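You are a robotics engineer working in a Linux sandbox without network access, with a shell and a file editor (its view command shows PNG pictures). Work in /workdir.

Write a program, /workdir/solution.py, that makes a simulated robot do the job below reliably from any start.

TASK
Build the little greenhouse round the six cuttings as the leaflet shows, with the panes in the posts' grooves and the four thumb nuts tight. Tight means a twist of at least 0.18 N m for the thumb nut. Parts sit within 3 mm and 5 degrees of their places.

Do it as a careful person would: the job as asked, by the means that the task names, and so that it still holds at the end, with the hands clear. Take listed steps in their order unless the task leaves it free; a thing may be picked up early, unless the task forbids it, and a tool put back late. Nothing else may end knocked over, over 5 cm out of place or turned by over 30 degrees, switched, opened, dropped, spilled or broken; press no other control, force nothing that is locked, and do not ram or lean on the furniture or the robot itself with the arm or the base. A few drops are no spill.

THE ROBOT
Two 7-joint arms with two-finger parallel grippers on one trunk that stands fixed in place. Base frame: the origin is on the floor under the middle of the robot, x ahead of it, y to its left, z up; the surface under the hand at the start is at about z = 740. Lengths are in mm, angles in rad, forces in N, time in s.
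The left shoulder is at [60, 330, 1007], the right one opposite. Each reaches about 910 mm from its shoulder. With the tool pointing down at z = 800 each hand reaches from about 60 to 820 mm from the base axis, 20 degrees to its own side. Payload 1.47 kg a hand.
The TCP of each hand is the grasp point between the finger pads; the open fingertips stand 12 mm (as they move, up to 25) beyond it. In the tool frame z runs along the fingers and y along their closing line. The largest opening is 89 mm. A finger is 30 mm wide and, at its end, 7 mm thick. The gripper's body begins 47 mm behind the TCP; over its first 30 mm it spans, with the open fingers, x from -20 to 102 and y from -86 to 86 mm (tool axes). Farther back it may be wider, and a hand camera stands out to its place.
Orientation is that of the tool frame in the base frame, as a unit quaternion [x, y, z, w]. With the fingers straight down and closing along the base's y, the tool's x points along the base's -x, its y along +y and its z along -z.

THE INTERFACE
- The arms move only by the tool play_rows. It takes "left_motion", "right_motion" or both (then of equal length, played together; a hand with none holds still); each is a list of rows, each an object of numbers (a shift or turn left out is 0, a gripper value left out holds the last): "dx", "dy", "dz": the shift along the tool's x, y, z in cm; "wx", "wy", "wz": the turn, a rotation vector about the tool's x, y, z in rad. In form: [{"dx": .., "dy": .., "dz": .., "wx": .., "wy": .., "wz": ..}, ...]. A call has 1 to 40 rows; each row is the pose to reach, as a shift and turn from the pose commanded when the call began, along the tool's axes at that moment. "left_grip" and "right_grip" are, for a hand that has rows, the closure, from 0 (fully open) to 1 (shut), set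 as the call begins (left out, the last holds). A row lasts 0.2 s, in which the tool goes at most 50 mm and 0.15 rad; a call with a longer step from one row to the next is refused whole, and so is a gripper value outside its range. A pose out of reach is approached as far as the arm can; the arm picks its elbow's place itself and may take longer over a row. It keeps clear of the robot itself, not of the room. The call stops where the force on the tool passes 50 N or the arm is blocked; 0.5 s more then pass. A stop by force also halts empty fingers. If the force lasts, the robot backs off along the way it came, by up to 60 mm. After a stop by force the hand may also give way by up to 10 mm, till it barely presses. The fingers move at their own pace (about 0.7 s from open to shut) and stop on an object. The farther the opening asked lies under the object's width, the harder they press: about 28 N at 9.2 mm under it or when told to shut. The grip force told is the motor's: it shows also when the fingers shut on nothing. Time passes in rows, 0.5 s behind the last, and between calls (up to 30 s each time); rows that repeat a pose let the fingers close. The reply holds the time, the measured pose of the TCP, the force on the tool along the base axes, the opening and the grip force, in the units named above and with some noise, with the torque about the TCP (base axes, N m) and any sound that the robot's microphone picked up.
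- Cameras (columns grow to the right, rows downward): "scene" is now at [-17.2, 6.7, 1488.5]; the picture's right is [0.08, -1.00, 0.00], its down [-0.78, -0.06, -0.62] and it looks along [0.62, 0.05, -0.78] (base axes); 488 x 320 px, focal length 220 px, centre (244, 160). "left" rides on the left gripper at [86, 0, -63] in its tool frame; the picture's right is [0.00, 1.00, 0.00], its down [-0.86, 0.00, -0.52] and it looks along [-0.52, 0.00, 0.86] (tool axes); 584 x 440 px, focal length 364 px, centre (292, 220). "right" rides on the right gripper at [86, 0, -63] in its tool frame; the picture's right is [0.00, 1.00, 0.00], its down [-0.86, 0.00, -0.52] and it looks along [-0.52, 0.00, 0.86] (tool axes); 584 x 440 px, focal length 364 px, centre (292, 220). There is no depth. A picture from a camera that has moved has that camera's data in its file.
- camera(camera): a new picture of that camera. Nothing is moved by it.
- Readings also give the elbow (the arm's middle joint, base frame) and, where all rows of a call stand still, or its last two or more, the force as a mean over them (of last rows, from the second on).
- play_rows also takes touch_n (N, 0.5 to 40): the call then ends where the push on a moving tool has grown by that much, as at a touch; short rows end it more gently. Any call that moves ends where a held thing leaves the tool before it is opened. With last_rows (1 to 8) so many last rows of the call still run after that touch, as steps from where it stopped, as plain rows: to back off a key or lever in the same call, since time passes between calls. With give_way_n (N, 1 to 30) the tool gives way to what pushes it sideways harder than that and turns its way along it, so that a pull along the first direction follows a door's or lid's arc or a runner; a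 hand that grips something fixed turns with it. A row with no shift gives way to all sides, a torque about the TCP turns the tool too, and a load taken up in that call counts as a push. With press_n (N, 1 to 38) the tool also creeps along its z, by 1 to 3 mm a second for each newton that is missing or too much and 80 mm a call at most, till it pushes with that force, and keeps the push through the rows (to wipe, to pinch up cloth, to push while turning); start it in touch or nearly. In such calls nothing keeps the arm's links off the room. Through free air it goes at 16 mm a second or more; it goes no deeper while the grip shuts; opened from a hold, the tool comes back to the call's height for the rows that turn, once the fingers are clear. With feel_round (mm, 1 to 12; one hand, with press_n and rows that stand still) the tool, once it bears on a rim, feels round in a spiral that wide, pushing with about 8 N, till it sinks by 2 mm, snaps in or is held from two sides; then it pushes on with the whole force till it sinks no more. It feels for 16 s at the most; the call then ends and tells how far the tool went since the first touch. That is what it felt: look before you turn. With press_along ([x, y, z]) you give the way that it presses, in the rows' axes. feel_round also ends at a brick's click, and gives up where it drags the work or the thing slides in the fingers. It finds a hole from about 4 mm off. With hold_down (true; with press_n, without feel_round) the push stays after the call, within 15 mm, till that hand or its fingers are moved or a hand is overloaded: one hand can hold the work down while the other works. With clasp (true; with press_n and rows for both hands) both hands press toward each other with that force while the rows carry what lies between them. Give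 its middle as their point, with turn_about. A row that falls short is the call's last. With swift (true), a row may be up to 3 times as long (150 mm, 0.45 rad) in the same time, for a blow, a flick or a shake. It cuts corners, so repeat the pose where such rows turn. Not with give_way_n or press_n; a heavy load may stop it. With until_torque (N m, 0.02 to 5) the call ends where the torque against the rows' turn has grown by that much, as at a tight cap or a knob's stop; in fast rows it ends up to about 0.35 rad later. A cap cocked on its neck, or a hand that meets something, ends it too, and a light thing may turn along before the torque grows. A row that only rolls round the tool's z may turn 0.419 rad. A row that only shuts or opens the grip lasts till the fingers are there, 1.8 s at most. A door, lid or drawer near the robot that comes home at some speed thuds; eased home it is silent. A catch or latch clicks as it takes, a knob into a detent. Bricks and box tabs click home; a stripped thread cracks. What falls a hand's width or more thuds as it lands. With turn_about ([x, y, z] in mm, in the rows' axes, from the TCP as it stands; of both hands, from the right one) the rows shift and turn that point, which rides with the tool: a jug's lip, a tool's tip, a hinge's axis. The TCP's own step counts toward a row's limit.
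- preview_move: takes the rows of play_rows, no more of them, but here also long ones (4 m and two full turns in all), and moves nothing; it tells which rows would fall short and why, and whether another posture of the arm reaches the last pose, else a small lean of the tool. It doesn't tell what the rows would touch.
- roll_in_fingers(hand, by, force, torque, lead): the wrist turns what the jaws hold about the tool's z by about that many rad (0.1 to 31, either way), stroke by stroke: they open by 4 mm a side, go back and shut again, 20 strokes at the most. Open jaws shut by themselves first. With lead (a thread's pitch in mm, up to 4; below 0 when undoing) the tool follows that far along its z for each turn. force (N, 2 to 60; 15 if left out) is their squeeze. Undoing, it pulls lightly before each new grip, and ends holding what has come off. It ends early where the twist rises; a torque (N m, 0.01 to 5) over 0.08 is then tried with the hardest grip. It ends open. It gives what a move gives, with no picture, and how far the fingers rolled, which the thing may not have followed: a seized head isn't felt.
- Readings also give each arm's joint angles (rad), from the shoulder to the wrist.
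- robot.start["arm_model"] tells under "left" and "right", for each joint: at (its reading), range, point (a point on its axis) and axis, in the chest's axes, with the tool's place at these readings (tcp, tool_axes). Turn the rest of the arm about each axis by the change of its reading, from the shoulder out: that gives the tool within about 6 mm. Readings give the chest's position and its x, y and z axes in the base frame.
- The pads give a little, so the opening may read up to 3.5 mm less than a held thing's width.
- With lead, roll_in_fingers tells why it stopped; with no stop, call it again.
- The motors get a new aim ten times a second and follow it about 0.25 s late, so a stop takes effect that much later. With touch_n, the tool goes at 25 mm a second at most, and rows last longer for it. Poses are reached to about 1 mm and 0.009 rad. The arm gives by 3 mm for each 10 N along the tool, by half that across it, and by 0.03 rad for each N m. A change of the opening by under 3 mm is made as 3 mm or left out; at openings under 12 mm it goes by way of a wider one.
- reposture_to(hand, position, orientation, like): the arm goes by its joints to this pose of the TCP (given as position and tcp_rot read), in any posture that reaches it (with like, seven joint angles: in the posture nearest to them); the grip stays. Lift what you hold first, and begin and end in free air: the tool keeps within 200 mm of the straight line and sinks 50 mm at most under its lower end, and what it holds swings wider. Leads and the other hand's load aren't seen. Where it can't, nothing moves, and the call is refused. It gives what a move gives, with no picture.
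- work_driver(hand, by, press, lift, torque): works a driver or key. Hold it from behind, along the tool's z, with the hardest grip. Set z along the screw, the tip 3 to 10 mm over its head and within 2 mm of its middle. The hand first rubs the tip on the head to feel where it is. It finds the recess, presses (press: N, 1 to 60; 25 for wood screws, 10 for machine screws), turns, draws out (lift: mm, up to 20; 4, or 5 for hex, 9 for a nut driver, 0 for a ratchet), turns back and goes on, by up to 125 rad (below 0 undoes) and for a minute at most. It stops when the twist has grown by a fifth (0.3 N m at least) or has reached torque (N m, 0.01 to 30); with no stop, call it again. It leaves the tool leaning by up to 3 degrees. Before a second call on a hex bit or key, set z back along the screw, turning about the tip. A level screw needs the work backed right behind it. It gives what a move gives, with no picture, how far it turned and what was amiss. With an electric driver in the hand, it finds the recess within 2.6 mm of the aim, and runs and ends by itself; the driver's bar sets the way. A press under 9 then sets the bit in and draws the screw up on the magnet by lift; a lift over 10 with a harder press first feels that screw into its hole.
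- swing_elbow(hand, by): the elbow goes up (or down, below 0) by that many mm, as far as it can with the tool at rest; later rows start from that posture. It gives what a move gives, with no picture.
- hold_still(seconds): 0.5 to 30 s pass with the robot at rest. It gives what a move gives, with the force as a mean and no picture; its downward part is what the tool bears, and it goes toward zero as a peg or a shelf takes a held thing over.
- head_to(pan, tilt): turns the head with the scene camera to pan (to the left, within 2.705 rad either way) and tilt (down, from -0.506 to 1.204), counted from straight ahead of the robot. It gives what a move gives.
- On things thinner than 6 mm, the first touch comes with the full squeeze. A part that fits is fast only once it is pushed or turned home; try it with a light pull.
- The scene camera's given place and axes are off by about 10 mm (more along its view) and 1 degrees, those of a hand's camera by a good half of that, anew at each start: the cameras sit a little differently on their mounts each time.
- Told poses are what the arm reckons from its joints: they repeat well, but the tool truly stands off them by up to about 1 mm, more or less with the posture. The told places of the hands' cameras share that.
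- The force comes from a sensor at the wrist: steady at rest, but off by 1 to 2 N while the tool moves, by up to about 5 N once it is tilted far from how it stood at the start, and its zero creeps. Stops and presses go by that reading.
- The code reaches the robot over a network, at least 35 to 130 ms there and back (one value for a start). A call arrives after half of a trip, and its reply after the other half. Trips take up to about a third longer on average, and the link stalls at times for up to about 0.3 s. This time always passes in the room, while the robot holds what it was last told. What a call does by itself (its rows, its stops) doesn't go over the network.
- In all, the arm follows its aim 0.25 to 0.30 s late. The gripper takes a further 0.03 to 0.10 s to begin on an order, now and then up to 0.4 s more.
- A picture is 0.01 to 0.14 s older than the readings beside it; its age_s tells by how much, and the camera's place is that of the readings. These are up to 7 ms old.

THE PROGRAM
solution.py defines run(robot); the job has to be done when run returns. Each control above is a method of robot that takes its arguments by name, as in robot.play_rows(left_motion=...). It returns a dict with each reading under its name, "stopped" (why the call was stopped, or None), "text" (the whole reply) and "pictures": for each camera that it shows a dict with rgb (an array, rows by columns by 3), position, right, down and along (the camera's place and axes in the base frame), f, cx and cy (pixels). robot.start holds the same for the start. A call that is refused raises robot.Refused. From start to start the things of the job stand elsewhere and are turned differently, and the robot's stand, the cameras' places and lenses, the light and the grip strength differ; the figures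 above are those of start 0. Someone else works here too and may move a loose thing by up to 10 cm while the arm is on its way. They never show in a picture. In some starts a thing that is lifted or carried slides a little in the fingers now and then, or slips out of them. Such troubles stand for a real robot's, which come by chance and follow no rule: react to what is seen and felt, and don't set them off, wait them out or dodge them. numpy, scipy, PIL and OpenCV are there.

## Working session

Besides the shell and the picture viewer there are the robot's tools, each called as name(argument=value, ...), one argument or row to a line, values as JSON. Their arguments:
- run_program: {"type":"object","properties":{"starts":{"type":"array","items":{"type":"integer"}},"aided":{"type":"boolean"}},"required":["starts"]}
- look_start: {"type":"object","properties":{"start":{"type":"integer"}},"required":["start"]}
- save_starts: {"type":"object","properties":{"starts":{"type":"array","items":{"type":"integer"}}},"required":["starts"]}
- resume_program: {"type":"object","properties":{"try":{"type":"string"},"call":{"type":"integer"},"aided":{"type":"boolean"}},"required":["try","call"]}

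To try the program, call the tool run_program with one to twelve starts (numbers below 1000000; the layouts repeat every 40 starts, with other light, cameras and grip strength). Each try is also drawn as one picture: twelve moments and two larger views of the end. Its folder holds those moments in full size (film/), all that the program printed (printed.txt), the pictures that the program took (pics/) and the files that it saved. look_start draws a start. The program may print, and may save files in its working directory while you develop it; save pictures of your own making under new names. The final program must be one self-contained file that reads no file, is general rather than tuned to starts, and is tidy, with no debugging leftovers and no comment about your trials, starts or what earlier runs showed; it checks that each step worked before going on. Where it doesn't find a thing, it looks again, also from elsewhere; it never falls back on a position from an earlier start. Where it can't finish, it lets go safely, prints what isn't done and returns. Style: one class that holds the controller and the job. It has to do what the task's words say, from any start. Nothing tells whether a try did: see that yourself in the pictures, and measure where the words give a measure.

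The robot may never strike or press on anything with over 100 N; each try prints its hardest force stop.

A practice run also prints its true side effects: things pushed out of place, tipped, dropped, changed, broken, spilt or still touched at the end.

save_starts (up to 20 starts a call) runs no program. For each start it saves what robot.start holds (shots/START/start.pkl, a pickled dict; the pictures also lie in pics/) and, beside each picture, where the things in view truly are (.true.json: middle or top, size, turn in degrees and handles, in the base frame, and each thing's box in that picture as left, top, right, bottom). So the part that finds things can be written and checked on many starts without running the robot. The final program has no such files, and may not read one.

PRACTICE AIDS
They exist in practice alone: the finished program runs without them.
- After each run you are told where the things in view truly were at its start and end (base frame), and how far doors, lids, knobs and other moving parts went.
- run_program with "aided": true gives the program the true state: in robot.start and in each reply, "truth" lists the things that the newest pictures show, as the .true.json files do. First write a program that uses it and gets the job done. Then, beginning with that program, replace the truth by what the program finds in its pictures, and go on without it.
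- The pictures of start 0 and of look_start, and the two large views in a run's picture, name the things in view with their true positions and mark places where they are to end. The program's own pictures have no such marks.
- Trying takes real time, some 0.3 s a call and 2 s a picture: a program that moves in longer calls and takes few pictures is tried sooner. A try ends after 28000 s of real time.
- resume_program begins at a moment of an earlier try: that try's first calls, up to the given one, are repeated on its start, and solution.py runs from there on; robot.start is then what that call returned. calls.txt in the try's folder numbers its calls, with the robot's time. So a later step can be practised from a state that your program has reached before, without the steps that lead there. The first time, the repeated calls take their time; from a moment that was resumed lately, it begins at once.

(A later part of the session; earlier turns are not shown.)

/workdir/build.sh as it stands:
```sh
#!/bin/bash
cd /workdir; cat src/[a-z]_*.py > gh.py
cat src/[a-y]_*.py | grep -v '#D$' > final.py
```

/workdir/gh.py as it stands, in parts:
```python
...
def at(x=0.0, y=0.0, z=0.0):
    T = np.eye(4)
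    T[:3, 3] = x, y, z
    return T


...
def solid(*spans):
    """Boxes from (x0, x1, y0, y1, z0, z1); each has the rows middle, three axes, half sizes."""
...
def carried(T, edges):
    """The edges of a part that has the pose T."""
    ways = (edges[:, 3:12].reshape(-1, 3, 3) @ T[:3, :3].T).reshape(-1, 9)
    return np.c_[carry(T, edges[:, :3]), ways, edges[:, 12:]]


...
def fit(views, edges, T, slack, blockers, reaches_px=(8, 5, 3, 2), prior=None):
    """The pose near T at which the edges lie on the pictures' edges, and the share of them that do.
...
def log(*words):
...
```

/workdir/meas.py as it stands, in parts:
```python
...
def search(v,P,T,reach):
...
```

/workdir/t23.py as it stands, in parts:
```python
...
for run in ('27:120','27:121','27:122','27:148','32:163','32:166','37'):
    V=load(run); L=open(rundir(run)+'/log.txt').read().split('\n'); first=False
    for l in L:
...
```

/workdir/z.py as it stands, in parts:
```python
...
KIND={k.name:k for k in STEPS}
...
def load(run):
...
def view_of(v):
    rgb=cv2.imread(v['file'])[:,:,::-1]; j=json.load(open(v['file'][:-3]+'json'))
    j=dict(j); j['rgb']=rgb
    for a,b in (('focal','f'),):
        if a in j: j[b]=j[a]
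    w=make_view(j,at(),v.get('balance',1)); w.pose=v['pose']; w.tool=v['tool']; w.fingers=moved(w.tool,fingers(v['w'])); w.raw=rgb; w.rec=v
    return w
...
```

View /workdir/v/a.png

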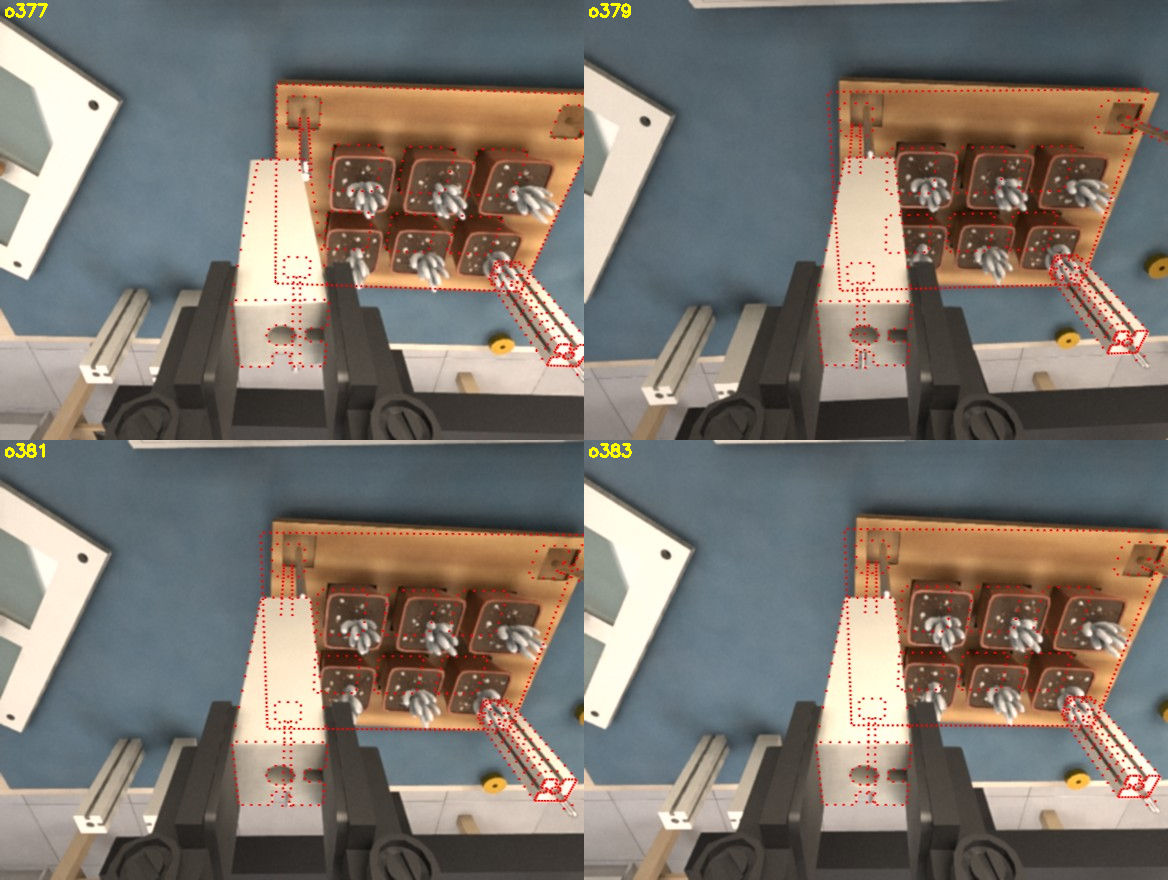

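```bash
cd /workdir; cat src/b_parts.py
```

```text
# ---------------------------------------------------------------- the parts

BOARD_Z, TABLE_Z = 749.0, 740.0
BOARD_CHROMA = (-0.13, -0.06)
LEAFLET_LEAN, LEAFLET_HEIGHT = 20.0, 235.0
UP = np.array([0.0, 0.0, 1.0])
CORNERS = [(75, 103), (75, -103), (-75, 103), (-75, -103)]
POCKETS = [(x, y) for x in (31, -31) for y in (0, 58, -58)]
GROOVES = [(6.5, 0, 100), (0, 6.5, 100)]
POT_HEIGHT, HOLDER_TOP = 40.0, 22.0
POCKET_FLOOR, POST_FLOOR, BASE_TOP, WALL_TOP, ROD_TIP = 14.0, 17.0, 22.0, 117.0, 138.0


def furniture(low, high):
    """The board between two corners and the table, with room left for whatever stands beside the board."""
    beside = [(low[0], high[0], rim + way * far, rim + way * 500, TABLE_Z, TABLE_Z + height)
              for way, rim in ((-1, low[1]), (1, high[1])) for far, height in ((58, 9), (98, 61), (122, 101))]
    return solid((low[0], high[0], low[1], high[1], 0, BOARD_Z), (low[0] - 20, 1500, -1500, 1500, 0, TABLE_Z), *beside)


def edge(a, b, face, other, radius=0.0, spacing=4.0):
    """Samples of a straight edge: point, direction, its two faces' normals, radius if round, and a mark."""
    a, b = np.array(a, float), np.array(b, float)
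    count = max(1, round(norm(b - a) / spacing))
    t = (np.arange(count)[:, None] + 0.5) / count
    return np.c_[a + (b - a) * t, np.tile([*unit(b - a), *face, *other, radius, 0], (count, 1))]


def vivid(*edges):
    """Marks edges whose part is brighter or redder than what lies beside it."""
    return np.c_[np.vstack(edges)[:, :13], np.ones(sum(map(len, edges)))]


def carried(T, edges):
    """The edges of a part that has the pose T."""
    ways = (edges[:, 3:12].reshape(-1, 3, 3) @ T[:3, :3].T).reshape(-1, 9)
    return np.c_[carry(T, edges[:, :3]), ways, edges[:, 12:]]


def outline(corners, z, face=UP, spacing=4.0, flare=0.0):
    """The edges round a level face; corners run anticlockwise round a solid, clockwise round a hole."""
    rows = []
    for (xa, ya), (xb, yb) in zip(corners, np.roll(corners, -1, 0)):
        wall = unit(np.array([yb - ya, xa - xb, 0.0])) - flare * UP
        rows.append(edge((xa, ya, z), (xb, yb, z), face, wall, spacing=spacing))
    return np.vstack(rows)


def oblong(hx, hy, x=0.0, y=0.0):
    return np.array([(-hx, -hy), (hx, -hy), (hx, hy), (-hx, hy)]) + (x, y)


def ring(radius, count, x=0.0, y=0.0):
    """A polygon whose sides touch the circle."""
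    angle = np.arange(count) * 2 * np.pi / count
    return np.c_[np.cos(angle), np.sin(angle)] * radius / np.cos(np.pi / count) + (x, y)


def flanks(a, b, radius, spacing, face=(0, 0, 0), other=(0, 0, 0)):
    """Both outlines of a round bar from a to b."""
    return np.vstack([edge(a, b, face, other, side * radius, spacing) for side in (1, -1)])


def uprights(hx, hy, z0, z1, spacing):
    return np.vstack([edge((sx * hx, sy * hy, z0), (sx * hx, sy * hy, z1), (sx, 0, 0), (0, sy, 0), spacing=spacing)
                      for sx in (1, -1) for sy in (1, -1)])


def frame(hx, hy, top, spacing):
    """All twelve edges of a box."""
    return np.vstack([outline(oblong(hx, hy), top, UP, spacing), outline(oblong(hx, hy), 0, -UP, spacing),
                      uprights(hx, hy, 0, top, spacing)])


def skin(corners, profile, pieces=1):
    """Patches (middle, outward area) of the surface that an outline sweeps along a profile of (scale, z)."""
    corners = np.vstack([np.linspace(a, b, pieces, endpoint=False) for a, b in zip(corners, np.roll(corners, -1, 0))])
    grid = np.array([np.c_[scale * corners, np.full(len(corners), z)] for scale, z in profile])
    a, b, c, d = grid[:-1], np.roll(grid[:-1], -1, 1), np.roll(grid[1:], -1, 1), grid[1:]
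    return np.concatenate([(a + b + c + d) / 4, np.cross(c - a, d - b) / 2], 2).reshape(-1, 6)


def base_edges():
    rows = [outline(oblong(96, 124), BASE_TOP, spacing=5)]
    rows += [outline(oblong(20.4, 20.4, x, y)[::-1], BASE_TOP, spacing=8) for x, y in POCKETS]
    for x, y in CORNERS:
        rows.append(outline(oblong(12.7, 12.7, x, y)[::-1], BASE_TOP, spacing=8))
        rows.append(flanks((x, y, BASE_TOP + 10), (x, y, ROD_TIP - 2), 3.0, 8))
    return np.vstack(rows)


def post_edges():
    top = [(-12, -12), (12, -12), (12, -2.4), (6.5, -2.4), (6.5, 2.4), (12, 2.4), (12, 12),
           (2.4, 12), (2.4, 6.5), (-2.4, 6.5), (-2.4, 12), (-12, 12)]
    rows = [vivid(outline(top, 100, spacing=2.5), outline(ring(3.75, 10)[::-1], 100)),
            outline(oblong(12, 12), 0, -UP), uprights(12, 12, 2, 98, 8)]
    for lip in (2.4, -2.4):
        rows.append(edge((12, lip, 2), (12, lip, 98), (1, 0, 0), (1, 0, 0), spacing=12))
        rows.append(edge((lip, 12, 2), (lip, 12, 98), (0, 1, 0), (0, 1, 0), spacing=12))
    return np.vstack(rows)


def rounded(half, corner):
    """A square with rounded corners and sides that bulge a little."""
    side = half - 0.25
    points = np.outer(1j ** np.arange(4), [half, side + (half - corner) * 1j, (side - 0.29 * corner) * (1 + 1j),
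                                           half - corner + side * 1j]).ravel()
    return np.c_[points.real, points.imag]


def pot_edges():
    rim = rounded(23.1, 5.5)
    inner = outline(0.93 * rim[::-1], POT_HEIGHT)
    inner[:, 9:12] = UP + 1e-3 * inner[:, 9:12]
    rows = [outline(rim, POT_HEIGHT), inner, outline(rounded(17.5, 3.7), 0, -UP, flare=0.12)]
    for x, y in itertools.product((1, -1), repeat=2):
        rows.append(flanks((13.9 * x, 13.9 * y, 3), (17.7 * x, 17.7 * y, 34), 3.7, 4, (x, 0, -0.12), (0, y, -0.12)))
    return vivid(*rows)


def pot_skins():
    rim = 23 * np.array([(1, -0.88), (1, 0), (1, 0.88), (0.88, 1), (0, 1), (-0.88, 1)])
    rim = np.vstack([rim, -rim])
    wall = [(0, 0), (0.4, 0), (0.65, 0), (0.76, 0), (0.79, 5), (0.84, 15), (0.9, 26), (0.95, 36), (1, 40), (0.91, 40)]
    return {'clay': skin(rim, wall, 2), 'soil': skin(rim, [(0.91, 40), (0.75, 40), (0.45, 40), (0, 40)], 2)}


def pane_edges(half):
    return vivid(*[edge((2 - half, side * 1.5, 94), (half - 2, side * 1.5, 94), UP, (0, side, 0), spacing=6)
                   for side in (1, -1)], uprights(half, 1.5, 4, 90, 6))


def holder_edges(half):
    """The two pairs of blocks between which a pane stands on the board."""
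    return vivid(*[outline(oblong(8, 4, x * half, y), HOLDER_TOP, spacing=3) for x in (2 / 3, -2 / 3) for y in (6, -6)])


def brink_edges():
    """The board's front side, with the origin on its upper edge."""
    return np.vstack([edge((0, -430, z), (0, 430, z), face, (-1, 0, 0), spacing=8) for z, face in ((0, UP), (TABLE_Z - BOARD_Z, -UP))])


def rod_edges():
    """The end of a rod that stands out of the roof, with the origin at its tip."""
    return np.vstack([flanks((0, 0, -11), (0, 0, -1), 3.0, 1.0), outline(ring(3.0, 12), 0)])


def roof_edges():
    rows = [outline(oblong(90, 118), 10, spacing=6), outline(oblong(34, 8), 32, spacing=5)]
    rows += [outline(oblong(60, 38.2, 0, y)[::-1], 10, spacing=7) for y in (49, -49)]
    rows += [outline(ring(4.1, 10, x, y)[::-1], 10) for x, y in CORNERS]
    return np.vstack(rows)


def nut_edges():
    return np.vstack([outline(ring(13.2, 24), 13), vivid(outline(ring(3.1, 10)[::-1], 13)),
                      outline(ring(13.2, 24), 3, -UP), flanks((0, 0, 3), (0, 0, 13), 13.2, 3.5)])


def finger_edges():
    """The outlines of the open fingers, in the tool's frame."""
    rows = []
    for side in (1, -1):
        pad, back = side * OPEN / 2, side * (OPEN / 2 + 7.7)
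        rows += [edge((-10, pad, 10.7), (11, pad, 10.7), (0, -side, 0), UP, spacing=2),
                 edge((-14.4, pad, 7), (-14.4, pad, -7), (0, -side, 0), (-1, 0, 0), spacing=1.5),
                 edge((15, back, -3), (15, back, 9), (1, 0, 0), (0, side, 0), spacing=1.5),
                 edge((15, pad + 3 * side, 10.7), (15, pad + 6 * side, 10.7), (1, 0, 0), UP, spacing=0.75)]
    return np.vstack(rows)


def grip(point, side, lean, width, cost=0.0, depth=12.0, shift=0.0, skew=np.eye(4), rough=False):
    """A way to hold a part: the tool turned to a side and leaning, its tips a depth beyond the point.

    The tool may come at the part askew, and the closing pads then turn it square.
    Its span is how wide the part is between the pads as the tool comes at it, and its width how wide once they have shut.
    A rough grip serves only to set the part down where it can be taken better.
    """
    tool = at(*point) @ rot('z', side) @ rot('y', -lean) @ DOWN @ at(x=shift, z=depth - fingertip(width))
    return SimpleNamespace(tool=about(point, skew) @ tool, in_hand=inv(tool), width=width, span=width, lean=lean,
                           cost=cost, square=np.allclose(skew, np.eye(4)), rough=rough)


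def pot_grips():
    sides, top = range(0, 360, 90), (0, 0, POT_HEIGHT)
    square = itertools.product(sides, range(-80, 81, 5), (18, 9))
    askew = itertools.product(sides, range(0, 66, 5), (0, 12, -12, 22, -22, 30, -30),
                              ((11, 0), (11, 12), (11, -12), (7, 6), (7, -6)))
    grips = [grip(top, side, lean, 46.0, (18 - depth) / 10, depth) for side, lean, depth in square]
    for side, lean, turn, (depth, shift) in askew:
        if turn or shift:
            grips.append(grip(top, side, lean, 46.0, 12.5 - depth + (turn / 12) ** 2 + abs(shift) / 6, depth, shift, rot('z', turn)))
            grips[-1].span *= np.cos(np.radians(turn)) + abs(np.sin(np.radians(turn)))
    return grips


def post_grips():
    grips = [grip((0, 0, 76), side, lean, 24.0, (12 - depth) / 6, depth) for side in range(0, 360, 90)
             for lean in range(-90, 91, 5) for depth in ((12, 4, -1) if abs(lean) > 35 else (12,))]
    grips += [grip((0, 0, 52), side, lean, 24.0, 2 + (12 - depth) / 6, depth, rough=True) for side in range(0, 360, 90)
              for lean in (45, 60, 75, 90, -45, -60, -75, -90) for depth in (12, 4)]
    flip = about(50 * UP, rot('z', 90) @ rot('x', 180))
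    return grips + [SimpleNamespace(**{**vars(way), 'tool': flip @ way.tool, 'cost': way.cost + 2, 'rough': True})
                    for way in grips if abs(way.lean) > 35]


def sees_end(half, in_hand):
    """Whether the hand's camera sees the face of one end of a pane that is held so."""
    side = np.sign(in_hand[0, 0])
    to_camera = inv(LENS) @ in_hand
    end = carry(to_camera, [(side * half, 0, 0), (side * half, 0, 94)])
    return (end[:, 1] > -0.5 * end[:, 2]).all() and side * inv(to_camera)[0, 3] > half + 12


def clears(misses):
    """Whether each end of a pane clears its post, if the pane is off by so much lengthwise, and sideways at each end."""
    along, first, second = misses.T
    return np.array([(along < 1.6) & (abs(first) < 1), (along > -1.6) & (abs(second) < 1)])


def pane_grips(half):
    grips = []
    for side, lean, slant in itertools.product((0, 180), range(-10, 41, 5), (0, 5, -5, 10, -10, 16, -16, 21, -21)):
        depth = 20 if abs(slant) <= 5 else 14 if abs(slant) <= 10 else 9
        for offset in range(-30, int(half) - 15, 10):
            point = (offset * (1 - side / 90), 0, 94 + 12 - depth)
            grips.append(grip(point, side, lean, 3.0, (slant / 5) ** 2 + (offset / 35) ** 2, skew=rot('x', slant)))
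    rims = ([at(x, 0, 94) for x in np.linspace(16 - half, half - 16, 7)]
            + [at(end * half, 0, z) @ rot('y', 90 * end) for end in (1, -1) for z in (25, 50, 75)])
    for rim, flip, side, lean, slant in itertools.product(rims, (0, 180), (0, 180), *[range(-45, 46, 15)] * 2):
        a, b = np.radians([abs(lean), abs(slant)])
        deepest = 13 - 7.6 * b + 5 * np.sin(a)
        way = grip((0, 0, 0), side, lean, 3.0, 4 + (slant / 15) ** 2, (deepest - 15 * np.sin(a)) / np.cos(a), 0, rot('x', slant), True)
        way.span = max(3.0, 2 * (deepest * np.sin(b) + 4.5) / np.cos(b) - 22)
        way.tool, way.in_hand = about(47 * UP, rot('x', flip)) @ rim @ way.tool, way.in_hand @ inv(rim)
        grips.append(way)
    for way in grips:
        way.cost += 0 if way.rough or sees_end(half, way.in_hand) else 8
    return grips


def roof_grips():
    return [grip((0, 0, 25 + 15 * np.sin(np.radians(abs(lean)))), side, lean, *((16.0, 0.0), (68.0, 1.0))[side // 90 % 2])
            for side in range(0, 360, 90) for lean in range(-30, 31, 5)]


def nut_grips():
    holds = [(6, 0), (6, 7), (6, -7), (3, 0), (3, 7), (3, -7)]
    return [grip((0, 0, 8), side, lean, 26.5, abs(lean) / 10 + abs(shift) / 7 + (6 - depth) / 3, depth, shift,
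                 rough=(lean, depth, shift) != (0, 6, 0))
            for side in range(0, 360, 15) for lean in (0, 5, 10, 15, 20, 30, 45, -10, -20, -30, -45)
            for depth, shift in holds + [(0, 0), (0, 7), (0, -7), (3, 11), (3, -11)] * (abs(lean) > 20)]


def righted(sort, T):
    """Of the two poses of a part that is alike at both ends, the one with its top up or toward the robot."""
    flipped = T @ about(sort.top / 2 * UP, rot('x', 180))
    return flipped if sort is not ROOF and 3 * T[2, 2] - T[0, 2] < 0 else T


def middle_of(sort, T):
    return carry(T, sort.top / 2 * UP)


def laid_flat(sort, T):
    """The pose in which a pane that slopes a little lies flat on the board."""
    middle, turn = middle_of(sort, T), Rotation.align_vectors([UP], [T[:3, 1] * np.sign(T[2, 1])])[0].as_rotvec()
    return at(z=BOARD_Z + 1.5 - middle[2]) @ about(middle, step((0, 0, 0), turn)) @ T


def kind(name, top, edges, boxes, **more):
    """A sort of part with its top face's height, its edges and its solid; also

    seats: where its sort belongs on the base; turns: those that leave it the same;
    entry and above: how far over its seat it may first touch, and is clear of its neighbours;
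    hover and entered: how far over its entry it is lined up, and how far under it it has surely gone in;
    signs, enough: the edges by which it is found on the board, and the support that they need;
    colour, skins: its colour as a whole and patch by patch; grips: the ways to hold it;
    play: how far it may shift and turn in the fingers, as far as its edges tell, along and about the tool's axes;
    fallen: the edges that show when it has fallen over; wire: a few of them; spines: its long edges and their halves;
    stands: tilts, each with a cost, from which it falls upright; lying: its pose on one side.
    """
    usual = dict(colour=None, signs=edges, fallen=edges, enough=0.45, hover=4, entered=6, stands=[], play=(1.5, 0.5, 4, 0.7, 5, 0.7))
    return SimpleNamespace(name=name, top=top, edges=edges, solid=solid(*boxes), **{**usual, **more})


def pane_kind(name, half, seats):
    return kind(name, 94, pane_edges(half), [block(half, 1.5, 0, 94)], seats=seats, turns=(0, 180), entry=95, above=127,
                hover=9, entered=7, enough=0.3, signs=np.vstack([pane_edges(half), holder_edges(half)]), grips=pane_grips(half),
                play=(0.01, 0.5, 0.01, 0.5, 0.01, 0.5), fallen=vivid(frame(half, 1.5, 94, 6)), wire=frame(half, 0.01, 94, 26),
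                spines=[(at(), half), (at(half, 0, 47) @ rot('y', 90), 47)])


BASE = kind('base', BASE_TOP, base_edges(),
            [block(96, 124, 0, BASE_TOP)] + [block(3, 3, BASE_TOP, ROD_TIP, x, y) for x, y in CORNERS])
POT = kind('cutting', POT_HEIGHT, pot_edges(),
           [block(19.8, 19.8, 0, 20), block(23, 23, 20, POT_HEIGHT), block(13, 13, POT_HEIGHT, 84)],
           seats=[at(x, y, POCKET_FLOOR) for x, y in POCKETS], turns=range(0, 360, 90),
           entry=BASE_TOP - POCKET_FLOOR, above=60, entered=4.5, grips=pot_grips(), enough=0.36,
           colour='pot', skins=pot_skins(),
           play=(1.5, 0.5, 4, 4, 5, 3), lying=at(-35, 0, 17.4) @ rot('y', 82.5),
           stands=[(about((17, 0, 0), rot('y', 10)) @ rot('z', side), 2) for side in range(0, 360, 90)])
POST = kind('post', 100, post_edges(), [block(12, 12, 0, 100)],
            seats=[at(x, y, POST_FLOOR) @ rot('z', turn) for (x, y), turn in zip(CORNERS, (180, 90, -90, 0))],
            turns=(0,), entry=ROD_TIP - POST_FLOOR, above=ROD_TIP - POST_FLOOR + 20, grips=post_grips(),
            lying=at(-50, 0, 12) @ rot('y', 90), wire=frame(12, 12, 100, 14), spines=[(at(12, 12, 50) @ rot('y', 90), 50)])
SHORT_PANE = pane_kind('short pane', 67.5, [at(0, y, BASE_TOP) for y in (103, -103)])
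LONG_PANE = pane_kind('long pane', 95.5, [at(x, 0, BASE_TOP) @ rot('z', 90) for x in (75, -75)])
ROOF = kind('roof', 10, roof_edges(), [block(90, 118, 0, 10), block(34, 8, 10, 32)], seats=[at(z=WALL_TOP)],
            turns=(0, 180), entry=ROD_TIP - WALL_TOP, above=ROD_TIP - WALL_TOP + 20, grips=roof_grips(),
            play=(2, 0.5, 3, 2, 4, 1), wire=roof_edges()[::6],
            spines=[(at(90, 0, 10) @ rot('z', 90), 118), (at(0, 118, 10), 90)])
NUT = kind('thumb nut', 13, nut_edges(), [block(12.5, 12.5, 0, 13)],
           seats=[at(x, y, WALL_TOP + 10) for x, y in CORNERS], turns=range(0, 360, 15), entry=11, above=26,
           grips=nut_grips(), play=(0.3, 0.3, 3, 0.3, 2, 0.3), colour='brass',
           stands=[(about((13.2, 0, 0), rot('y', tilt)) @ at(z=-2) @ rot('z', side), tilt / 10)
                   for side in range(0, 360, 15) for tilt in (20, 35)],
           skins={'brass': skin(ring(13.2, 20), [(0.2, 0), (0.5, 0), (0.5, 3), (0.8, 3), (1, 3), (1, 6), (1, 10),
                                                 (1, 13), (0.8, 13), (0.5, 13), (0.2, 13)])})
PANES = (SHORT_PANE, LONG_PANE)
STEPS = (POT, POST, SHORT_PANE, LONG_PANE, ROOF, NUT)
ROD_EDGES, FINGER_EDGES = rod_edges(), finger_edges()
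RIB_GRIPS = [grip((x, y, POCKET_FLOOR + 2 + 15 * np.sin(np.radians(lean))), side + turn, lean, width, cost, 0)
             for places, side, width, cost in (([(0, 0), (0, 58), (0, -58)], 90, 21.2, 0),
                                               (list(itertools.product((31, -31), (29, -29))), 0, 17.2, 1))
             for x, y in places for turn in (0, 180) for lean in (0, 5)]
HANDLE_GRIPS = [grip((0, 0, WALL_TOP + 25 + 15 * np.sin(np.radians(abs(lean)))), side, lean, 16.0)
                for side in (0, 180) for lean in range(-35, 36, 5)]
BACK_OFF, LIFT, RELEASE, OVERHANG = 55.0, 32.0, 5.5, 39.0
SLIDE = 22
NUT_TORQUE = 0.28
PATIENCE = 10
ROUND = [(1, 0), (1, 1), (0, 1), (-1, 1), (-1, 0), (-1, -1), (0, -1), (1, -1), (1, 0), (0, 0), (0, 0)]
FLOORS = (0, 22, 44, 66, 96, 127)
JIGGLES = [(0, 0), (0, 0), (2, 0), (0, 1.5), (1, 0.5), (0, 2.5), (3, 0)]
PROBES = [(0, 0), (0, 0), (1, 0), (-1, 0), (0, 1), (0, -1), (2, 0), (-2, 0), (1, 1), (-1, -1), (1, -1), (-1, 1)]
PANE_PROBES = list(itertools.product((0, 2, -2, 4, -4, 6, -6), (0, 1.2, -1.2), (0, 1.2, -1.2)))
```

```bash
cd /workdir; cat z.py; sed -n 1,117p src/c_sight.py
```

```text
import sys,glob,cv2,numpy as np,pickle,json
from types import SimpleNamespace
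import gh
from gh import *
KIND={k.name:k for k in STEPS}
def rundir(run):
    a,b=(run.split(':')+[''])[:2]; return glob.glob('/workdir/runs/%03d_*%s'%(int(a),b))[0]
def load(run):
    d=rundir(run); V=[]
    with open(d+'/views.pkl','rb') as f:
        while True:
            try: V.append(pickle.load(f))
            except EOFError: break
    P=sorted(p for p in glob.glob(d+'/pics/*.png') if 'scene' not in p and not p.split('/')[-1].startswith('000'))[-len(V):]
    for v,p in zip(V,P): v['file']=p
    return {v['n']:v for v in V}
def view_of(v):
    rgb=cv2.imread(v['file'])[:,:,::-1]; j=json.load(open(v['file'][:-3]+'json'))
    j=dict(j); j['rgb']=rgb
    for a,b in (('focal','f'),):
        if a in j: j[b]=j[a]
    w=make_view(j,at(),v.get('balance',1)); w.pose=v['pose']; w.tool=v['tool']; w.fingers=moved(w.tool,fingers(v['w'])); w.raw=rgb; w.rec=v
    return w
def crop(w,centre,half,zoom,items=(),pts=()):
    cx,cy=np.round(centre).astype(int); hx,hy=half
    im=cv2.warpAffine(np.ascontiguousarray(w.raw),np.array([[zoom,0,(hx-cx+0.5)*zoom-0.5],[0,zoom,(hy-cy+0.5)*zoom-0.5]],float),(2*hx*zoom,2*hy*zoom),flags=cv2.INTER_CUBIC)
    allp=[(p,(0,255,0)) for p in pts]
    for edges,T in items:
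        P,_,_,s=facing(w.pose[:3,3],edges,T); allp+=[(p,(255,0,0)) for p in P[s]]
    for p,c in allp:
        u=(project(w,np.array(p,float))[0]-[cx-hx,cy-hy]+0.5)*zoom-0.5
        if abs(u).max()<3000: cv2.circle(im,tuple(np.round(u*16).astype(int).tolist()),20,c,-1,cv2.LINE_AA,4)
    return im
def sheet(ims,c=4,name='a'):
    ims=list(ims)
    while len(ims)%c and len(ims)>c: ims.append(0*ims[0])
    cv2.imwrite('/workdir/v/%s.png'%name,np.vstack([np.hstack(ims[i:i+c]) for i in range(0,len(ims),c)])[:,:,::-1])
def studies(pat):
    for f in sorted(glob.glob('/workdir/runs/%s/study*.pkl'%pat)):
        name,place,views,truth,blockers=pickle.load(open(f,'rb'))
        for w in views:
            w.image=w.image.astype(np.float32); w.slopes=slopes(w.image); w.raw=np.clip(w.image,0,255).astype('u1')
        yield SimpleNamespace(file=f,tag=f.split('start')[1].replace('/study',':')[:-4],sort=KIND[name],place=place,views=views,truth=truth,blockers=blockers)
def truth_of(s,T):
    c=carry(T,[0,0,{'cutting':42,'roof':16}.get(s.sort.name,s.sort.top/2)]); near=[t for t in s.truth if s.sort.name in t['name'] and norm(c-t['centre'])<40]
    return '%s t%d/%d'%(np.round(c-near[0]['centre'],1),tilt_of(T),near[0]['tilt']) if near else 't%d z%d'%(tilt_of(T),c[2])
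def label(im,t):
    cv2.putText(im,t,(2,12),0,.42,(255,255,0),1,cv2.LINE_AA); return im

# ---------------------------------------------------------------- pictures

def make_view(picture, mount, balance=1.0):
    """A picture with its camera's pose, its gradients and the fingers that stand in it."""
    told = at(*picture['position'])
    axes = np.array([picture['right'], picture['down'], picture['along']]).T
    told[:3, :3] = Rotation.from_matrix(axes).as_matrix()
    image = cv2.GaussianBlur(np.asarray(picture['rgb'], np.float32), (0, 0), 0.7) * np.float32(balance)
    return SimpleNamespace(image=image, told=told, pose=told @ mount, f=float(picture['f']), fingers=solid(),
                           centre=np.array([picture['cx'], picture['cy']]) - 0.5, slopes=slopes(image))


def slopes(image):
    return [cv2.Sobel(image, cv2.CV_32F, dx, 1 - dx, scale=0.125) for dx in (1, 0)]


def project(view, points):
    """Pixels and depths of points."""
    q = (points - view.pose[:3, 3]) @ view.pose[:3, :3]
    depth = np.maximum(q[..., 2], 1.0)
    return q[..., :2] / depth[..., None] * view.f + view.centre, depth


def in_frame(view, pixels, border=3):
    return ((pixels > border) & (pixels < np.array(view.image.shape[1::-1]) - 1 - border)).all(-1)


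def sample(image, pixels):
    pixels = np.asarray(pixels, np.float32)
    return cv2.remap(image, pixels[..., 0], pixels[..., 1], cv2.INTER_LINEAR)


def facing(eye, edges, T):
    """Edge samples as seen from the eye: places, directions, ways out of the part, and which show."""
    sight = unit(carry(inv(T), eye) - edges[:, :3])
    along, face, other, radius = edges[:, 3:6], edges[:, 6:9], edges[:, 9:12], edges[:, 12:13]
    flank = unit(np.cross(along, sight)) * radius
    shown = np.where(radius[:, 0] == 0, np.maximum(dot(face, sight), dot(other, sight)) > 0.03,
                     np.minimum(dot(face, flank), dot(other, flank)) >= 0)
    out = np.where(radius == 0, np.cross(along, face) * np.sign(dot(np.cross(along, face), other))[:, None], flank)
    out = np.where((radius == 0) & (dot(face, sight)[:, None] < 0), face, out)
    turn = T[:3, :3].T
    return carry(T, edges[:, :3] + flank), along @ turn, out @ turn, shown & (abs(dot(along, sight)) < 0.99)


def find_edges(view, edges, T, blockers, reach):
    """For the edge samples in sight: where the picture has edges within reach px across them."""
    eye = view.pose[:3, 3]
    points, along, out, shown = facing(eye, edges, T)
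    pixels, depth = project(view, points)
    shown &= in_frame(view, pixels) & (depth > 25)
    shown[shown] = ~hidden(eye, points[shown], joined(blockers, view.fingers), 1.2)
    if not shown.any():
        return None
    points, pixels = points[shown], pixels[shown]
    along, out = (unit(project(view, points + 0.1 * way[shown])[0] - pixels) for way in (along, out))
    across = along[:, ::-1] * (-1, 1)
    across[dot(across, out) < 0] *= -1
    offsets = np.arange(-reach - 0.5, reach + 0.6, 0.5)
    grid = pixels[:, None] + across[:, None] * offsets[:, None]
    gx, gy = (sum(sample(g, grid + k * along[:, None]) for k in (-1, 0, 1)) / 3 for g in view.slopes)
    rise, drift = (gx * way[:, None, :1] + gy * way[:, None, 1:] for way in (across, along))
    steep = norm(rise, axis=2)
    fits = (edges[shown, 13:] == 0) | (rise.sum(2) < 0) | (rise[..., 0] < rise[..., 1] - 0.1 * steep)
    fits &= (steep > 2.0) & (steep > 1.5 * norm(drift, axis=2))
    a, b, c = steep[:, :-2], steep[:, 1:-1], steep[:, 2:]
    where = offsets[1:-1] + 0.25 * (a - c) / np.minimum(a - 2 * b + c, -1e-6)
    return SimpleNamespace(view=view, local=carry(inv(T), points), across=across, shown=shown,
                           found=dot(pixels, across)[:, None] + where,
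                           strength=(fits[:, 1:-1] & (b > a) & (b >= c)) * b / (b + 5.0))


def fit(views, edges, T, slack, blockers, reaches_px=(8, 5, 3, 2), prior=None):
    """The pose near T at which the edges lie on the pictures' edges, and the share of them that do.

    slack is how far the pose may be from the prior, along (mm) and about (degrees) its own axes.
    """
    prior = T if prior is None else prior
    stiffness = np.diag(1 / (np.array(slack) * np.repeat([1, np.pi / 180], 3)) ** 2)
    hits = total = 0
    for reach in reaches_px:
        sights = [s for s in (find_edges(view, edges, T, blockers, reach) for view in views) if s]
        for scale in np.linspace(0.5, 0.25, 4) * reach:
            off = inv(prior) @ T
            normal, pull = stiffness.copy(), stiffness @ np.r_[off[:3, 3], turn_of(off)]
            hits = total = 0
            for s in sights:
                pixels, depth = project(s.view, carry(T, s.local))
                misses = dot(pixels, s.across)[:, None] - s.found
                weights = s.strength / (1 + (misses / scale) ** 2) ** 2
                best = np.arange(len(misses)), weights.argmax(1)
                miss, weight = misses[best], weights[best]
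                rate = np.c_[s.across * s.view.f, -dot(s.across, pixels - s.view.centre)] / depth[:, None]
                rate = rate @ s.view.pose[:3, :3].T @ T[:3, :3]
                rate = np.c_[rate, np.cross(s.local, rate)]
                normal += rate.T @ (rate * weight[:, None])
                pull += rate.T @ (weight * miss)
                hits += (s.strength[best] * (abs(miss) < 1.0)).sum()
                total += len(miss)
            change = -np.linalg.solve(normal, pull)
            T = T @ step(change[:3], change[3:])
    return T, hits / max(total, 20)


def fit_seated(views, sort, goal, blockers):
    """The pose of a part that is in or just over its place, and its support."""
    slack = (0.5, 0.5, 4, 1, 1, 3) if sort is NUT else (1.5, 1.5, 4, 3, 3, 5)
    fits = [fit(views, sort.edges, goal @ at(z=z), slack, blockers, (5, 3, 2)) for z in (0, 4, 8, 12)]
    return max(fits, key=lambda found: found[1] - 0.005 * apart(found[0], goal))


def sits(off):
    """Whether a part that is off its place by this pose counts as seated."""
    return norm(off[:3, 3]) < 2.8 and np.degrees(norm(turn_of(off))) < 4
```

```bash
cd /workdir; ./build.sh; cat > t25.py <<'E'
from z import *
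import re
for d in sorted(glob.glob('/workdir/runs/04[4-9]_*')+glob.glob('/workdir/runs/050_*')):
    run=d.split('/')[-1].replace('_start',':')
    try: V=load(run)
    except Exception as e: continue
    L=open(d+'/log.txt').read().split('\n')
    ns=[int(l.split()[0]) for l in L if re.search(r' grip (long|short) pane',l)]
    for n in ns:
        if n not in V or not V[n]['held']: continue
        v=V[n]; w=view_of(v); sort=KIND[v['held'][0]]; ih=v['held'][1]
        edges=carried(ih,sort.edges); down=-w.tool[2,:3]; out=[]
        for drop in range(0,28,3):
            st=w.tool@at(*(drop*down))
            out.append(fit([w],edges,st,sort.play,solid(),(8,5,3,2),st)[1])
        home=[l for l in L if l and int(l.split()[0])>n and ' press 0 0' in l][:1]
        print(run,n,sort.name[:1],np.round(np.array(out)*100).astype(int),home and home[0].split()[5])
E
python3 t25.py 2>&1 | tail -100
```

```text
044:245 433 s [87 89 85 87 73 70 70 66 65 66] 4.96
044:245 500 s [83 82 82 71 65 62 64 61 60 59] 0.08
044:245 537 l [70 69 69 55 52 50 49 47 47 46] 3.50
044:245 592 l [60 62 51 51 47 47 45 45 46 44] 3.50
044:245 648 l [75 75 73 61 58 55 52 50 48 45] 0.77
044:247 473 s [60 48 44 37 36 32 30 30 29 38] 0.01
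044:247 511 s [50 43 44 43 40 41 33 36 33 36] 0.37
044:247 549 l [68 67 55 55 52 50 47 47 39 38] -1.64
044:247 587 l [41 43 37 37 34 37 32 30 27 30] -0.98
044:248 374 s [61 60 48 41 35 39 30 40 39 40] 0.30
044:248 411 s [68 70 55 52 53 47 42 42 50 49] -1.35
044:248 448 l [63 59 47 42 42 39 39 36 29 35] -0.17
044:248 487 l [50 45 32 31 30 29 27 42 41 39] -1.13
044:256 369 s [72 80 76 75 58 51 52 54 45 43] 5.92
044:256 425 s [80 78 64 57 45 39 34 32 24 20] 1.27
044:256 464 l [43 44 45 35 34 25 30 29 30 28] -0.44
044:256 502 l [61 50 46 44 43 43 34 32 31 32] 0.15
Traceback (most recent call last):
  File "/workdir/t25.py", line 16, in <module>
    home=[l for l in L if l and int(l.split()[0])>n and ' press 0 0' in l][:1]
                                ~~~^^^^^^^^^^^^^^
ValueError: invalid literal for int() with base 10: 'Traceback'
```

```bash
cd /workdir; sed -i 's/if l and int(l.split/if l[:1].isdigit() and int(l.split/' t25.py; python3 t25.py 2>&1 | tail -n +18
```

```text
045:252 464 s [4 3 1 3 4 4 4 4 2 4] 3.77
045:252 562 s [27 34 32 33 29 29 32 34 31 26] -0.65
045:252 693 l [15 11  9  8  5  5  6  6  2  5] 0.92
045:254 399 s [88 84 83 72 68 65 65 64 64 63] 0.22
045:255 529 s [62 60 40 34 25 32 36 32 35 35] -0.10
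045:255 648 l [71 65 55 49 41 34 32 36 35 43] []
046:260 370 s [85 82 79 58 62 59 57 49 48 55] 0.72
046:260 410 s [72 69 69 41 63 62 65 63 61 62] -0.53
046:260 451 l [71 68 53 49 50 49 48 47 45 40] -0.79
046:260 490 l [64 56 49 46 49 50 47 46 47 43] -0.95
046:262 979 s [1 0 1 0 1 0 1 0 1 0] 1.34
046:262 1068 s [2 4 0 0 3 0 0 0 0 0] -0.91
046:262 1107 l [0 1 0 0 0 0 2 0 0 1] -0.34
046:262 1195 l [10 11  8 10  3  1  1  1  5  4] -0.76
046:263 2120 s [6 1 7 7 5 9 3 7 9 6] 1.70
046:263 2187 l [10 13  7 13  8 16  6  8  9 13] 1.70
046:263 2260 l [11 13 15 15  7  7 17  9 13 12] -1.57
047:265 338 s [76 74 80 81 72 64 64 63 63 73] -0.91
047:265 378 s [86 86 84 82 69 56 50 50 46 76] -0.90
047:265 418 l [77 76 69 61 58 43 36 49 46 42] -1.21
047:265 457 l [80 79 75 60 57 54 56 53 54 57] -2.08
047:269 349 s [85 83 68 61 47 52 47 48 44 44] -0.93
047:269 387 s [85 84 67 63 51 51 49 49 47 42] -1.74
047:269 429 l [57 56 36 34 28 20 22 20 23 23] 1.09
047:269 470 l [54 52 44 31 28 25 25 22 20 17] -1.04
047:270 326 s [79 78 72 64 61 61 61 60 59 59] 1.01
047:270 363 s [81 79 75 61 62 63 62 61 62 60] 0.50
047:270 406 l [67 63 54 46 48 44 45 44 43 42] 0.98
047:270 446 l [71 67 52 51 48 48 46 45 43 43] 0.74
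047:275 416 s [88 78 58 45 41 37 35 48 51 50] 2.33
047:275 461 s [44 37 41 36 33 34 28 27 29 27] 0.27
047:275 496 l [49 49 32 35 21 22 25 24 31 31] -1.11
047:275 550 l [52 51 33 30 21 24 25 34 36 37] -1.11
047:275 627 l [69 67 57 62 51 56 43 47 37 42] -2.69
047:299 333 s [88 88 67 64 61 56 52 39 34 33] -0.59
047:299 375 s [87 84 73 70 68 66 62 66 57 57] 0.38
047:299 414 l [67 67 53 46 50 43 39 29 33 47] -0.70
048:267 425 s [85 81 83 72 56 67 63 63 64 62] -0.80
048:267 462 s [85 85 85 63 63 64 64 64 62 59] 0.30
048:267 501 l [82 83 75 67 65 66 66 67 65 63] 2.42
050:266 352 s [65 64 62 38 32 23 26 25 32 37] 1.48
050:266 509 s [64 63 61 38 40 30 21 25 18  8] 1.48
050:266 561 s [73 65 65 57 43 35 26 26 29 26] 0.38
050:266 599 l [59 59 52 48 40 33 34 33 33 31] 0.29
050:266 639 l [57 56 50 44 41 41 36 36 35 41] -0.88
050:276 504 s [84 79 71 51 50 50 39 39 39 39] -0.68
050:276 542 s [53 53 45 44 22 22 22 22 22 22] 1.87
050:276 581 l [82 82 59 58 51 56 56 51 51 38] 1.11
050:276 624 l [80 74 63 61 62 53 56 56 55 51] 0.45
050:277 473 s [73 67 59 48 50 47 44 30 27 32] -1.19
050:277 515 s [53 52 50 44 45 43 40 39 37 34] 0.31
050:277 552 l [57 52 53 40 42 32 29 24 29 43] -2.64
050:277 591 l [18 14 16 12 17 17 17 16  3  8] 36.46
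050:277 727 l [63 61 50 42 40 40 37 33 33 31] -0.36
050:281 428 s [89 86 70 69 68 68 67 66 62 56] -0.11
050:281 466 s [60 43 45 39 40 35 35 24 30 25] -0.43
050:281 516 l [68 63 51 48 48 45 41 32 28 29] 1.80
050:282 349 s [51 49 48 37 32 34 33 31 32 27] 1.90
050:282 392 s [53 44 46 43 44 50 48 47 46 45] 0.56
050:282 434 l [69 52 50 44 48 39 39 38 35 36] 1.71
050:283 416 s [10  8 10  9  9  8 10 14  7 14] -1.62
050:283 460 s [ 6  9  7  9 11  9 13 11 14 13] 2.85
050:283 633 l [14 11 16 12 13 11 15 13 11  3] -0.68
050:283 696 l [55 54 43 40 43 43 43 44 44 44] -0.68
050:286 380 s [80 80 85 70 61 58 48 46 69 60] -0.73
050:286 449 l [80 77 81 77 66 52 50 43 41 35] 0.35
050:296 338 s [77 70 72 64 62 54 54 54 55 51] -1.03
050:296 375 s [75 70 66 57 35 31 27 22 22 22] 0.58
050:296 413 l [73 75 71 61 54 54 53 53 52 52] -1.59
050:296 454 l [65 65 48 50 46 46 42 41 39 37] -0.52
050:304 379 s [74 65 31 35 35 31 35 35 51 47] 2.06
050:304 421 s [44 43 40 43 35 44 38 36 34 32] 1.73
050:308 569 s [10 10  7  8  7  8  8  3  5  3] -0.83
050:308 609 s [11  4  3  0  0  0  0  0  0  2] -1.39
050:308 648 l [38 59 63 60 55 58 49 50 42 45] 17.30
050:308 779 l [22 32 33 33 44 56 58 58 45 35] -1.81
050:308 822 l [1 1 1 1 0 1 0 0 1 2] -0.42
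```

```bash
cd /workdir; awk '$1>=583 && $1<=660' runs/050_start277/log.txt | cut -c1-150 | grep -v "route\|groove" | head -60; echo; grep -n "SETBACK" runs/050_start266/log.txt | cut -c1-150
```

```text
583 1031s  measure long pane 0.58 0.65 False [0.07 -0.15 0.25] err [-0.4 2.6 -1.2] yaw 0 tilt 0/0
586 1035s  measure long pane 0.60 0.66 False [0.2 0.39 -0.24] err [-0.2 2.9 -1.4] yaw 0 tilt 0/0
587 1037s  shut 3.50 [0.2 -0.25 0.03] [-3.4, 1.0, 0.6]
591 1044s  grip long pane 0.18 [-0. 0.12 -0.] [-0.1 -0. 0.11]
591 1044s  end 40 -60 -50 0 0.32100403 [0.58 0. 0.41] -6.60
592 1048s  probe 0 0 0 5000
593 1048s  base 0.59 [-0.01 0.11 0.14] [596.84 68.14 747.4] 0.05
593 1048s  off [-1.04 0.03 126.01] [-0.05 0.25 0.45]
595 1049s  base 0.57 [0.05 0.11 0.03] [596.9 68.25 747.43] 0.06
595 1049s  off [0.99 0.02 109.51] [-0.49 -0.25 -0.05]
597 1051s  base 0.57 [0.01 -0.06 0.05] [596.91 68.19 747.49] 0.05
597 1051s  off [2.3 0.76 108.56] [-0.15 -0.06 0.04]
599 1052s  base 0.57 [0.05 -0.03 -0.] [596.96 68.17 747.48] 0.06
599 1052s  off [2.16 -0.64 108.76] [-0.41 -0.27 0.14]
602 1056s  enter blocked -13.45 [0. 0.2 1.4] at -69.04
603 1058s  probe 2 0 0 1990
604 1058s  base 0.58 [-0.02 0.01 -0.04] [596.94 68.17 747.44] 0.06
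604 1058s  off [-0.76 -0.22 107.89] [0.04 0.04 0.13]
606 1059s  base 0.56 [0.03 0.03 -0.03] [596.97 68.2 747.41] 0.06
606 1059s  off [1.35 -0.86 107.12] [-0.23 -0.01 0.15]
608 1060s  base 0.57 [-0.04 -0.03 0.05] [596.93 68.17 747.46] 0.06
608 1060s  off [1.53 0.48 107.13] [-0.46 -0.19 0.22]
610 1062s  base 0.57 [0.02 0.04 -0.01] [596.95 68.21 747.45] 0.06
610 1062s  off [1.03 -0.42 107.37] [-0.06 -0.35 -0.24]
613 1066s  enter blocked -11.64 [-0.4 0.8 1.4] at -97.06
614 1067s  probe 0 0 1.20 982
615 1067s  base 0.57 [0.02 -0.07 -0.05] [596.98 68.14 747.4] 0.07
615 1067s  off [3.17 -0.22 105.42] [0.02 0.03 0.08]
617 1069s  base 0.56 [-0.04 0.02 -0.06] [596.94 68.16 747.34] 0.05
617 1069s  off [1.21 -0.32 105.92] [-0.12 -0.15 0.11]
619 1070s  base 0.56 [0. 0.03 0.] [596.94 68.19 747.34] 0.05
619 1070s  off [0.34 -0.63 105.86] [-0.25 -0.09 0.09]
622 1074s  enter free
623 1078s  touched touch@13 37.83 [3.1, 1.6, -1.4]
624 1079s  press 0 0 36.46 [0.3 0.1 -1.2] [3.7, 1.6, 1.4]
625 1082s  touched None -5.09 [3.1, 0.7, 0.6]
626 1084s  press 0 0 -6.09 [0.1 0.4 -1.] [2.9, 0.7, 1.2]
630 1088s  base 0.33 [-2.75 -0.73 0.59] [594.18 67.46 747.93] -1.35
630 1088s  confirm long pane 0.05 [0. 0.09 -0.29] [-0.58 0.27 1.67] err [-20.3 16.9 22.5] yaw -1 tilt 1/16
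630 1088s  base 0.57 [-1.43 0.43 -0.72] [592.75 67.89 747.21] -1.85
630 1088s  confirm long pane 0.20 [0. 0.21 -0.7] [-1.29 0.13 1.48] err [-22.5 16.5 21.4] yaw -1 tilt 1/16
632 1092s  base 0.55 [-0.03 -0.08 0.42] [592.72 67.81 747.62] -1.86
632 1092s  confirm long pane 0.09 [0.01 0.04 -2.06] [-0.25 1.01 -0.01] err [-21.5 17.1 20.5] yaw -3 tilt 1/16
632 1092s SETBACK a long pane does not sit
637 1102s  base 0.55 [0.6 -2.77 1.21] [593.32 65.04 748.83] -2.00
637 1102s TRUE [([689.0, 49.0, 794.0], -89.0, 16)]
643 1117s  unwind left [-136.59 54.77 135.91 123.42 -35.41 100.1 6.82]
650 1131s  at seat long pane 0.17 [0. -0.14 -1.09] [0.87 3.24 0.7]

410:457 700s SETBACK a short pane does not go into its grooves
580:741 1435s SETBACK a thumb nut is not tight ()
```

```bash
cd /workdir; grep -h " end " runs/04[4-9]*/log.txt runs/050*/log.txt | awk '{print $8, $9,$10,$11,$12}' | sort -n | head -14; grep -h " end " runs/04[4-9]*/log.txt runs/050*/log.txt | wc -l; awk '$1>=395 && $1<=460' runs/050_start266/log.txt | cut -c1-150 | grep -v "route\|groove\|base\|off" | head -40;  awk '$1>=722 && $1<=775' runs/050_start266/log.txt | cut -c1-150 | grep -v "route\|groove\|base" | head -50
```

```text
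0.09292849 [0.17 -0. 0.98] -0.80
0.27609533 [-0.41 0. 0.58] 0.20
0.32100403 [0.58 0. 0.41] -6.60
0.43075764 [-2.55 -0.01 -0.06] -0.40
0.62322193 [-0.04 0. -0.5] -0.00
0.64376223 [-0.59 -0. 0.95] 0.20
0.691815 [-0.5 -0. 1.] 0.20
0.72354645 [3.5 -0. -0.5] -2.00
0.7626977 [3. 0. 1.] 0.20
0.77762085 [-0.54 -0. 0.45] -0.40
0.817653 [0.5 0. 0.5] -0.40
0.8471029 [-0.61 -0. 0.35] -0.00
0.8526421 [-1.8 -0. 1.33] 1.00
0.85368836 [0. 0. -0.5] -1.60
94
397 642s  enter blocked -6.04 [0.7 0.1 2.8] at -83.30
398 644s  probe 2 0 0 2264
405 650s  enter blocked -5.85 [0.8 -0.1 2.7] at -56.80
406 651s  probe 4 0 0 1263
414 659s  enter blocked -5.54 [1.1 0.1 2.8] at -97.43
415 660s  probe 0 0 -1.20 803
421 665s  enter blocked -6.24 [1. 0.1 3.1] at -72.03
423 667s  probe 0 0 0 5000
430 674s  enter blocked -6.65 [0.6 -0.1 2.4] at -55.41
431 675s  probe 4 0 0 2457
439 683s  enter blocked -5.44 [0.6 0. 3.3] at -64.77
440 684s  probe 6 0 0 1177
449 692s  enter blocked -4.94 [1.2 0. 2.9] at -90.61
450 693s  probe 0 0 1.20 819
456 699s  enter blocked -6.65 [1.3 0.2 2.3] at -96.91
723 1282s  shut 26.70 [-0.9 0.34 1.37] [-0.8, -0.1, 0.2]
724 1282s  grip thumb nut 0.71 [-0.17 -0.08 0.] [0. 0. 0.]
730 1301s  grip thumb nut 0.61 [-0.01 0.02 -0.06] [-0.01 0.25 -0.]
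730 1301s  rod 0.32 [-0.27 -0.12 0.]
730 1301s  off [1.7 0.73 26.04] [0.25 -0.2 0.]
732 1303s  grip thumb nut 0.63 [-0.01 0.02 -0.03] [-0.01 0.13 -0.]
732 1303s  rod 0.00 [0. 0. 0.]
732 1303s  off [0.27 -0.86 14.41] [-0.12 -0.13 0.]
734 1304s  grip thumb nut 0.65 [0. 0.01 0.02] [-0.01 -0.02 0.]
734 1304s  rod 0.00 [0. 0. 0.]
734 1304s  off [0.73 0.56 16.31] [-0.12 -0.19 0.]
736 1307s  touched touch@5 4.85 [-0.6, -1.0, 0.5]
737 1308s  press 0 0 4.85 [0. 0. 0.] [-0.9, -0.5, 3.0]
738 1371s  rolled -0.05 40.90 7
739 1432s  rolled -3.35 40.30 6
741 1435s SETBACK a thumb nut is not tight ()
746 1445s TRUE []
758 1466s  at seat thumb nut 0.67 [-0.03 0.27 1.4] [0.02 -0.34 1.29]
763 1478s  measure thumb nut 0.69 0.66 False [-0.14 -0.03 -0.34] err far
766 1482s  measure thumb nut 0.68 0.60 False [-0.07 0.07 -0.05] err far
767 1483s  shut 24.80 [-0.08 -0.4 0.42] [-0.2, 0.3, 0.9]
768 1483s  grip thumb nut 0.66 [-0.06 -0.05 0.] [0. 0. 0.]
769 1484s  touched touch@1 -0.50 [-0.5, 0.2, 0.9]
770 1486s  press 0 0 -0.50 [0. 0. 0.] [-0.6, -0.1, 3.0]
771 1486s  stop roll_in_fingers the twist at the wrist rose to the torque asked for
771 1503s  rolled the twist at the wrist rose to the torque asked for -0.89 38.40 for
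774 1506s  confirm thumb nut 0.84 [-0.08 0.28 0.1] [-0.25 -0.24 0.34] err far
774 1506s move thumb nut left seat lean 0 2.84 0.00 [-73.04 -212.44 0.41] 0.01 [75.7 102.49 127.76]
```

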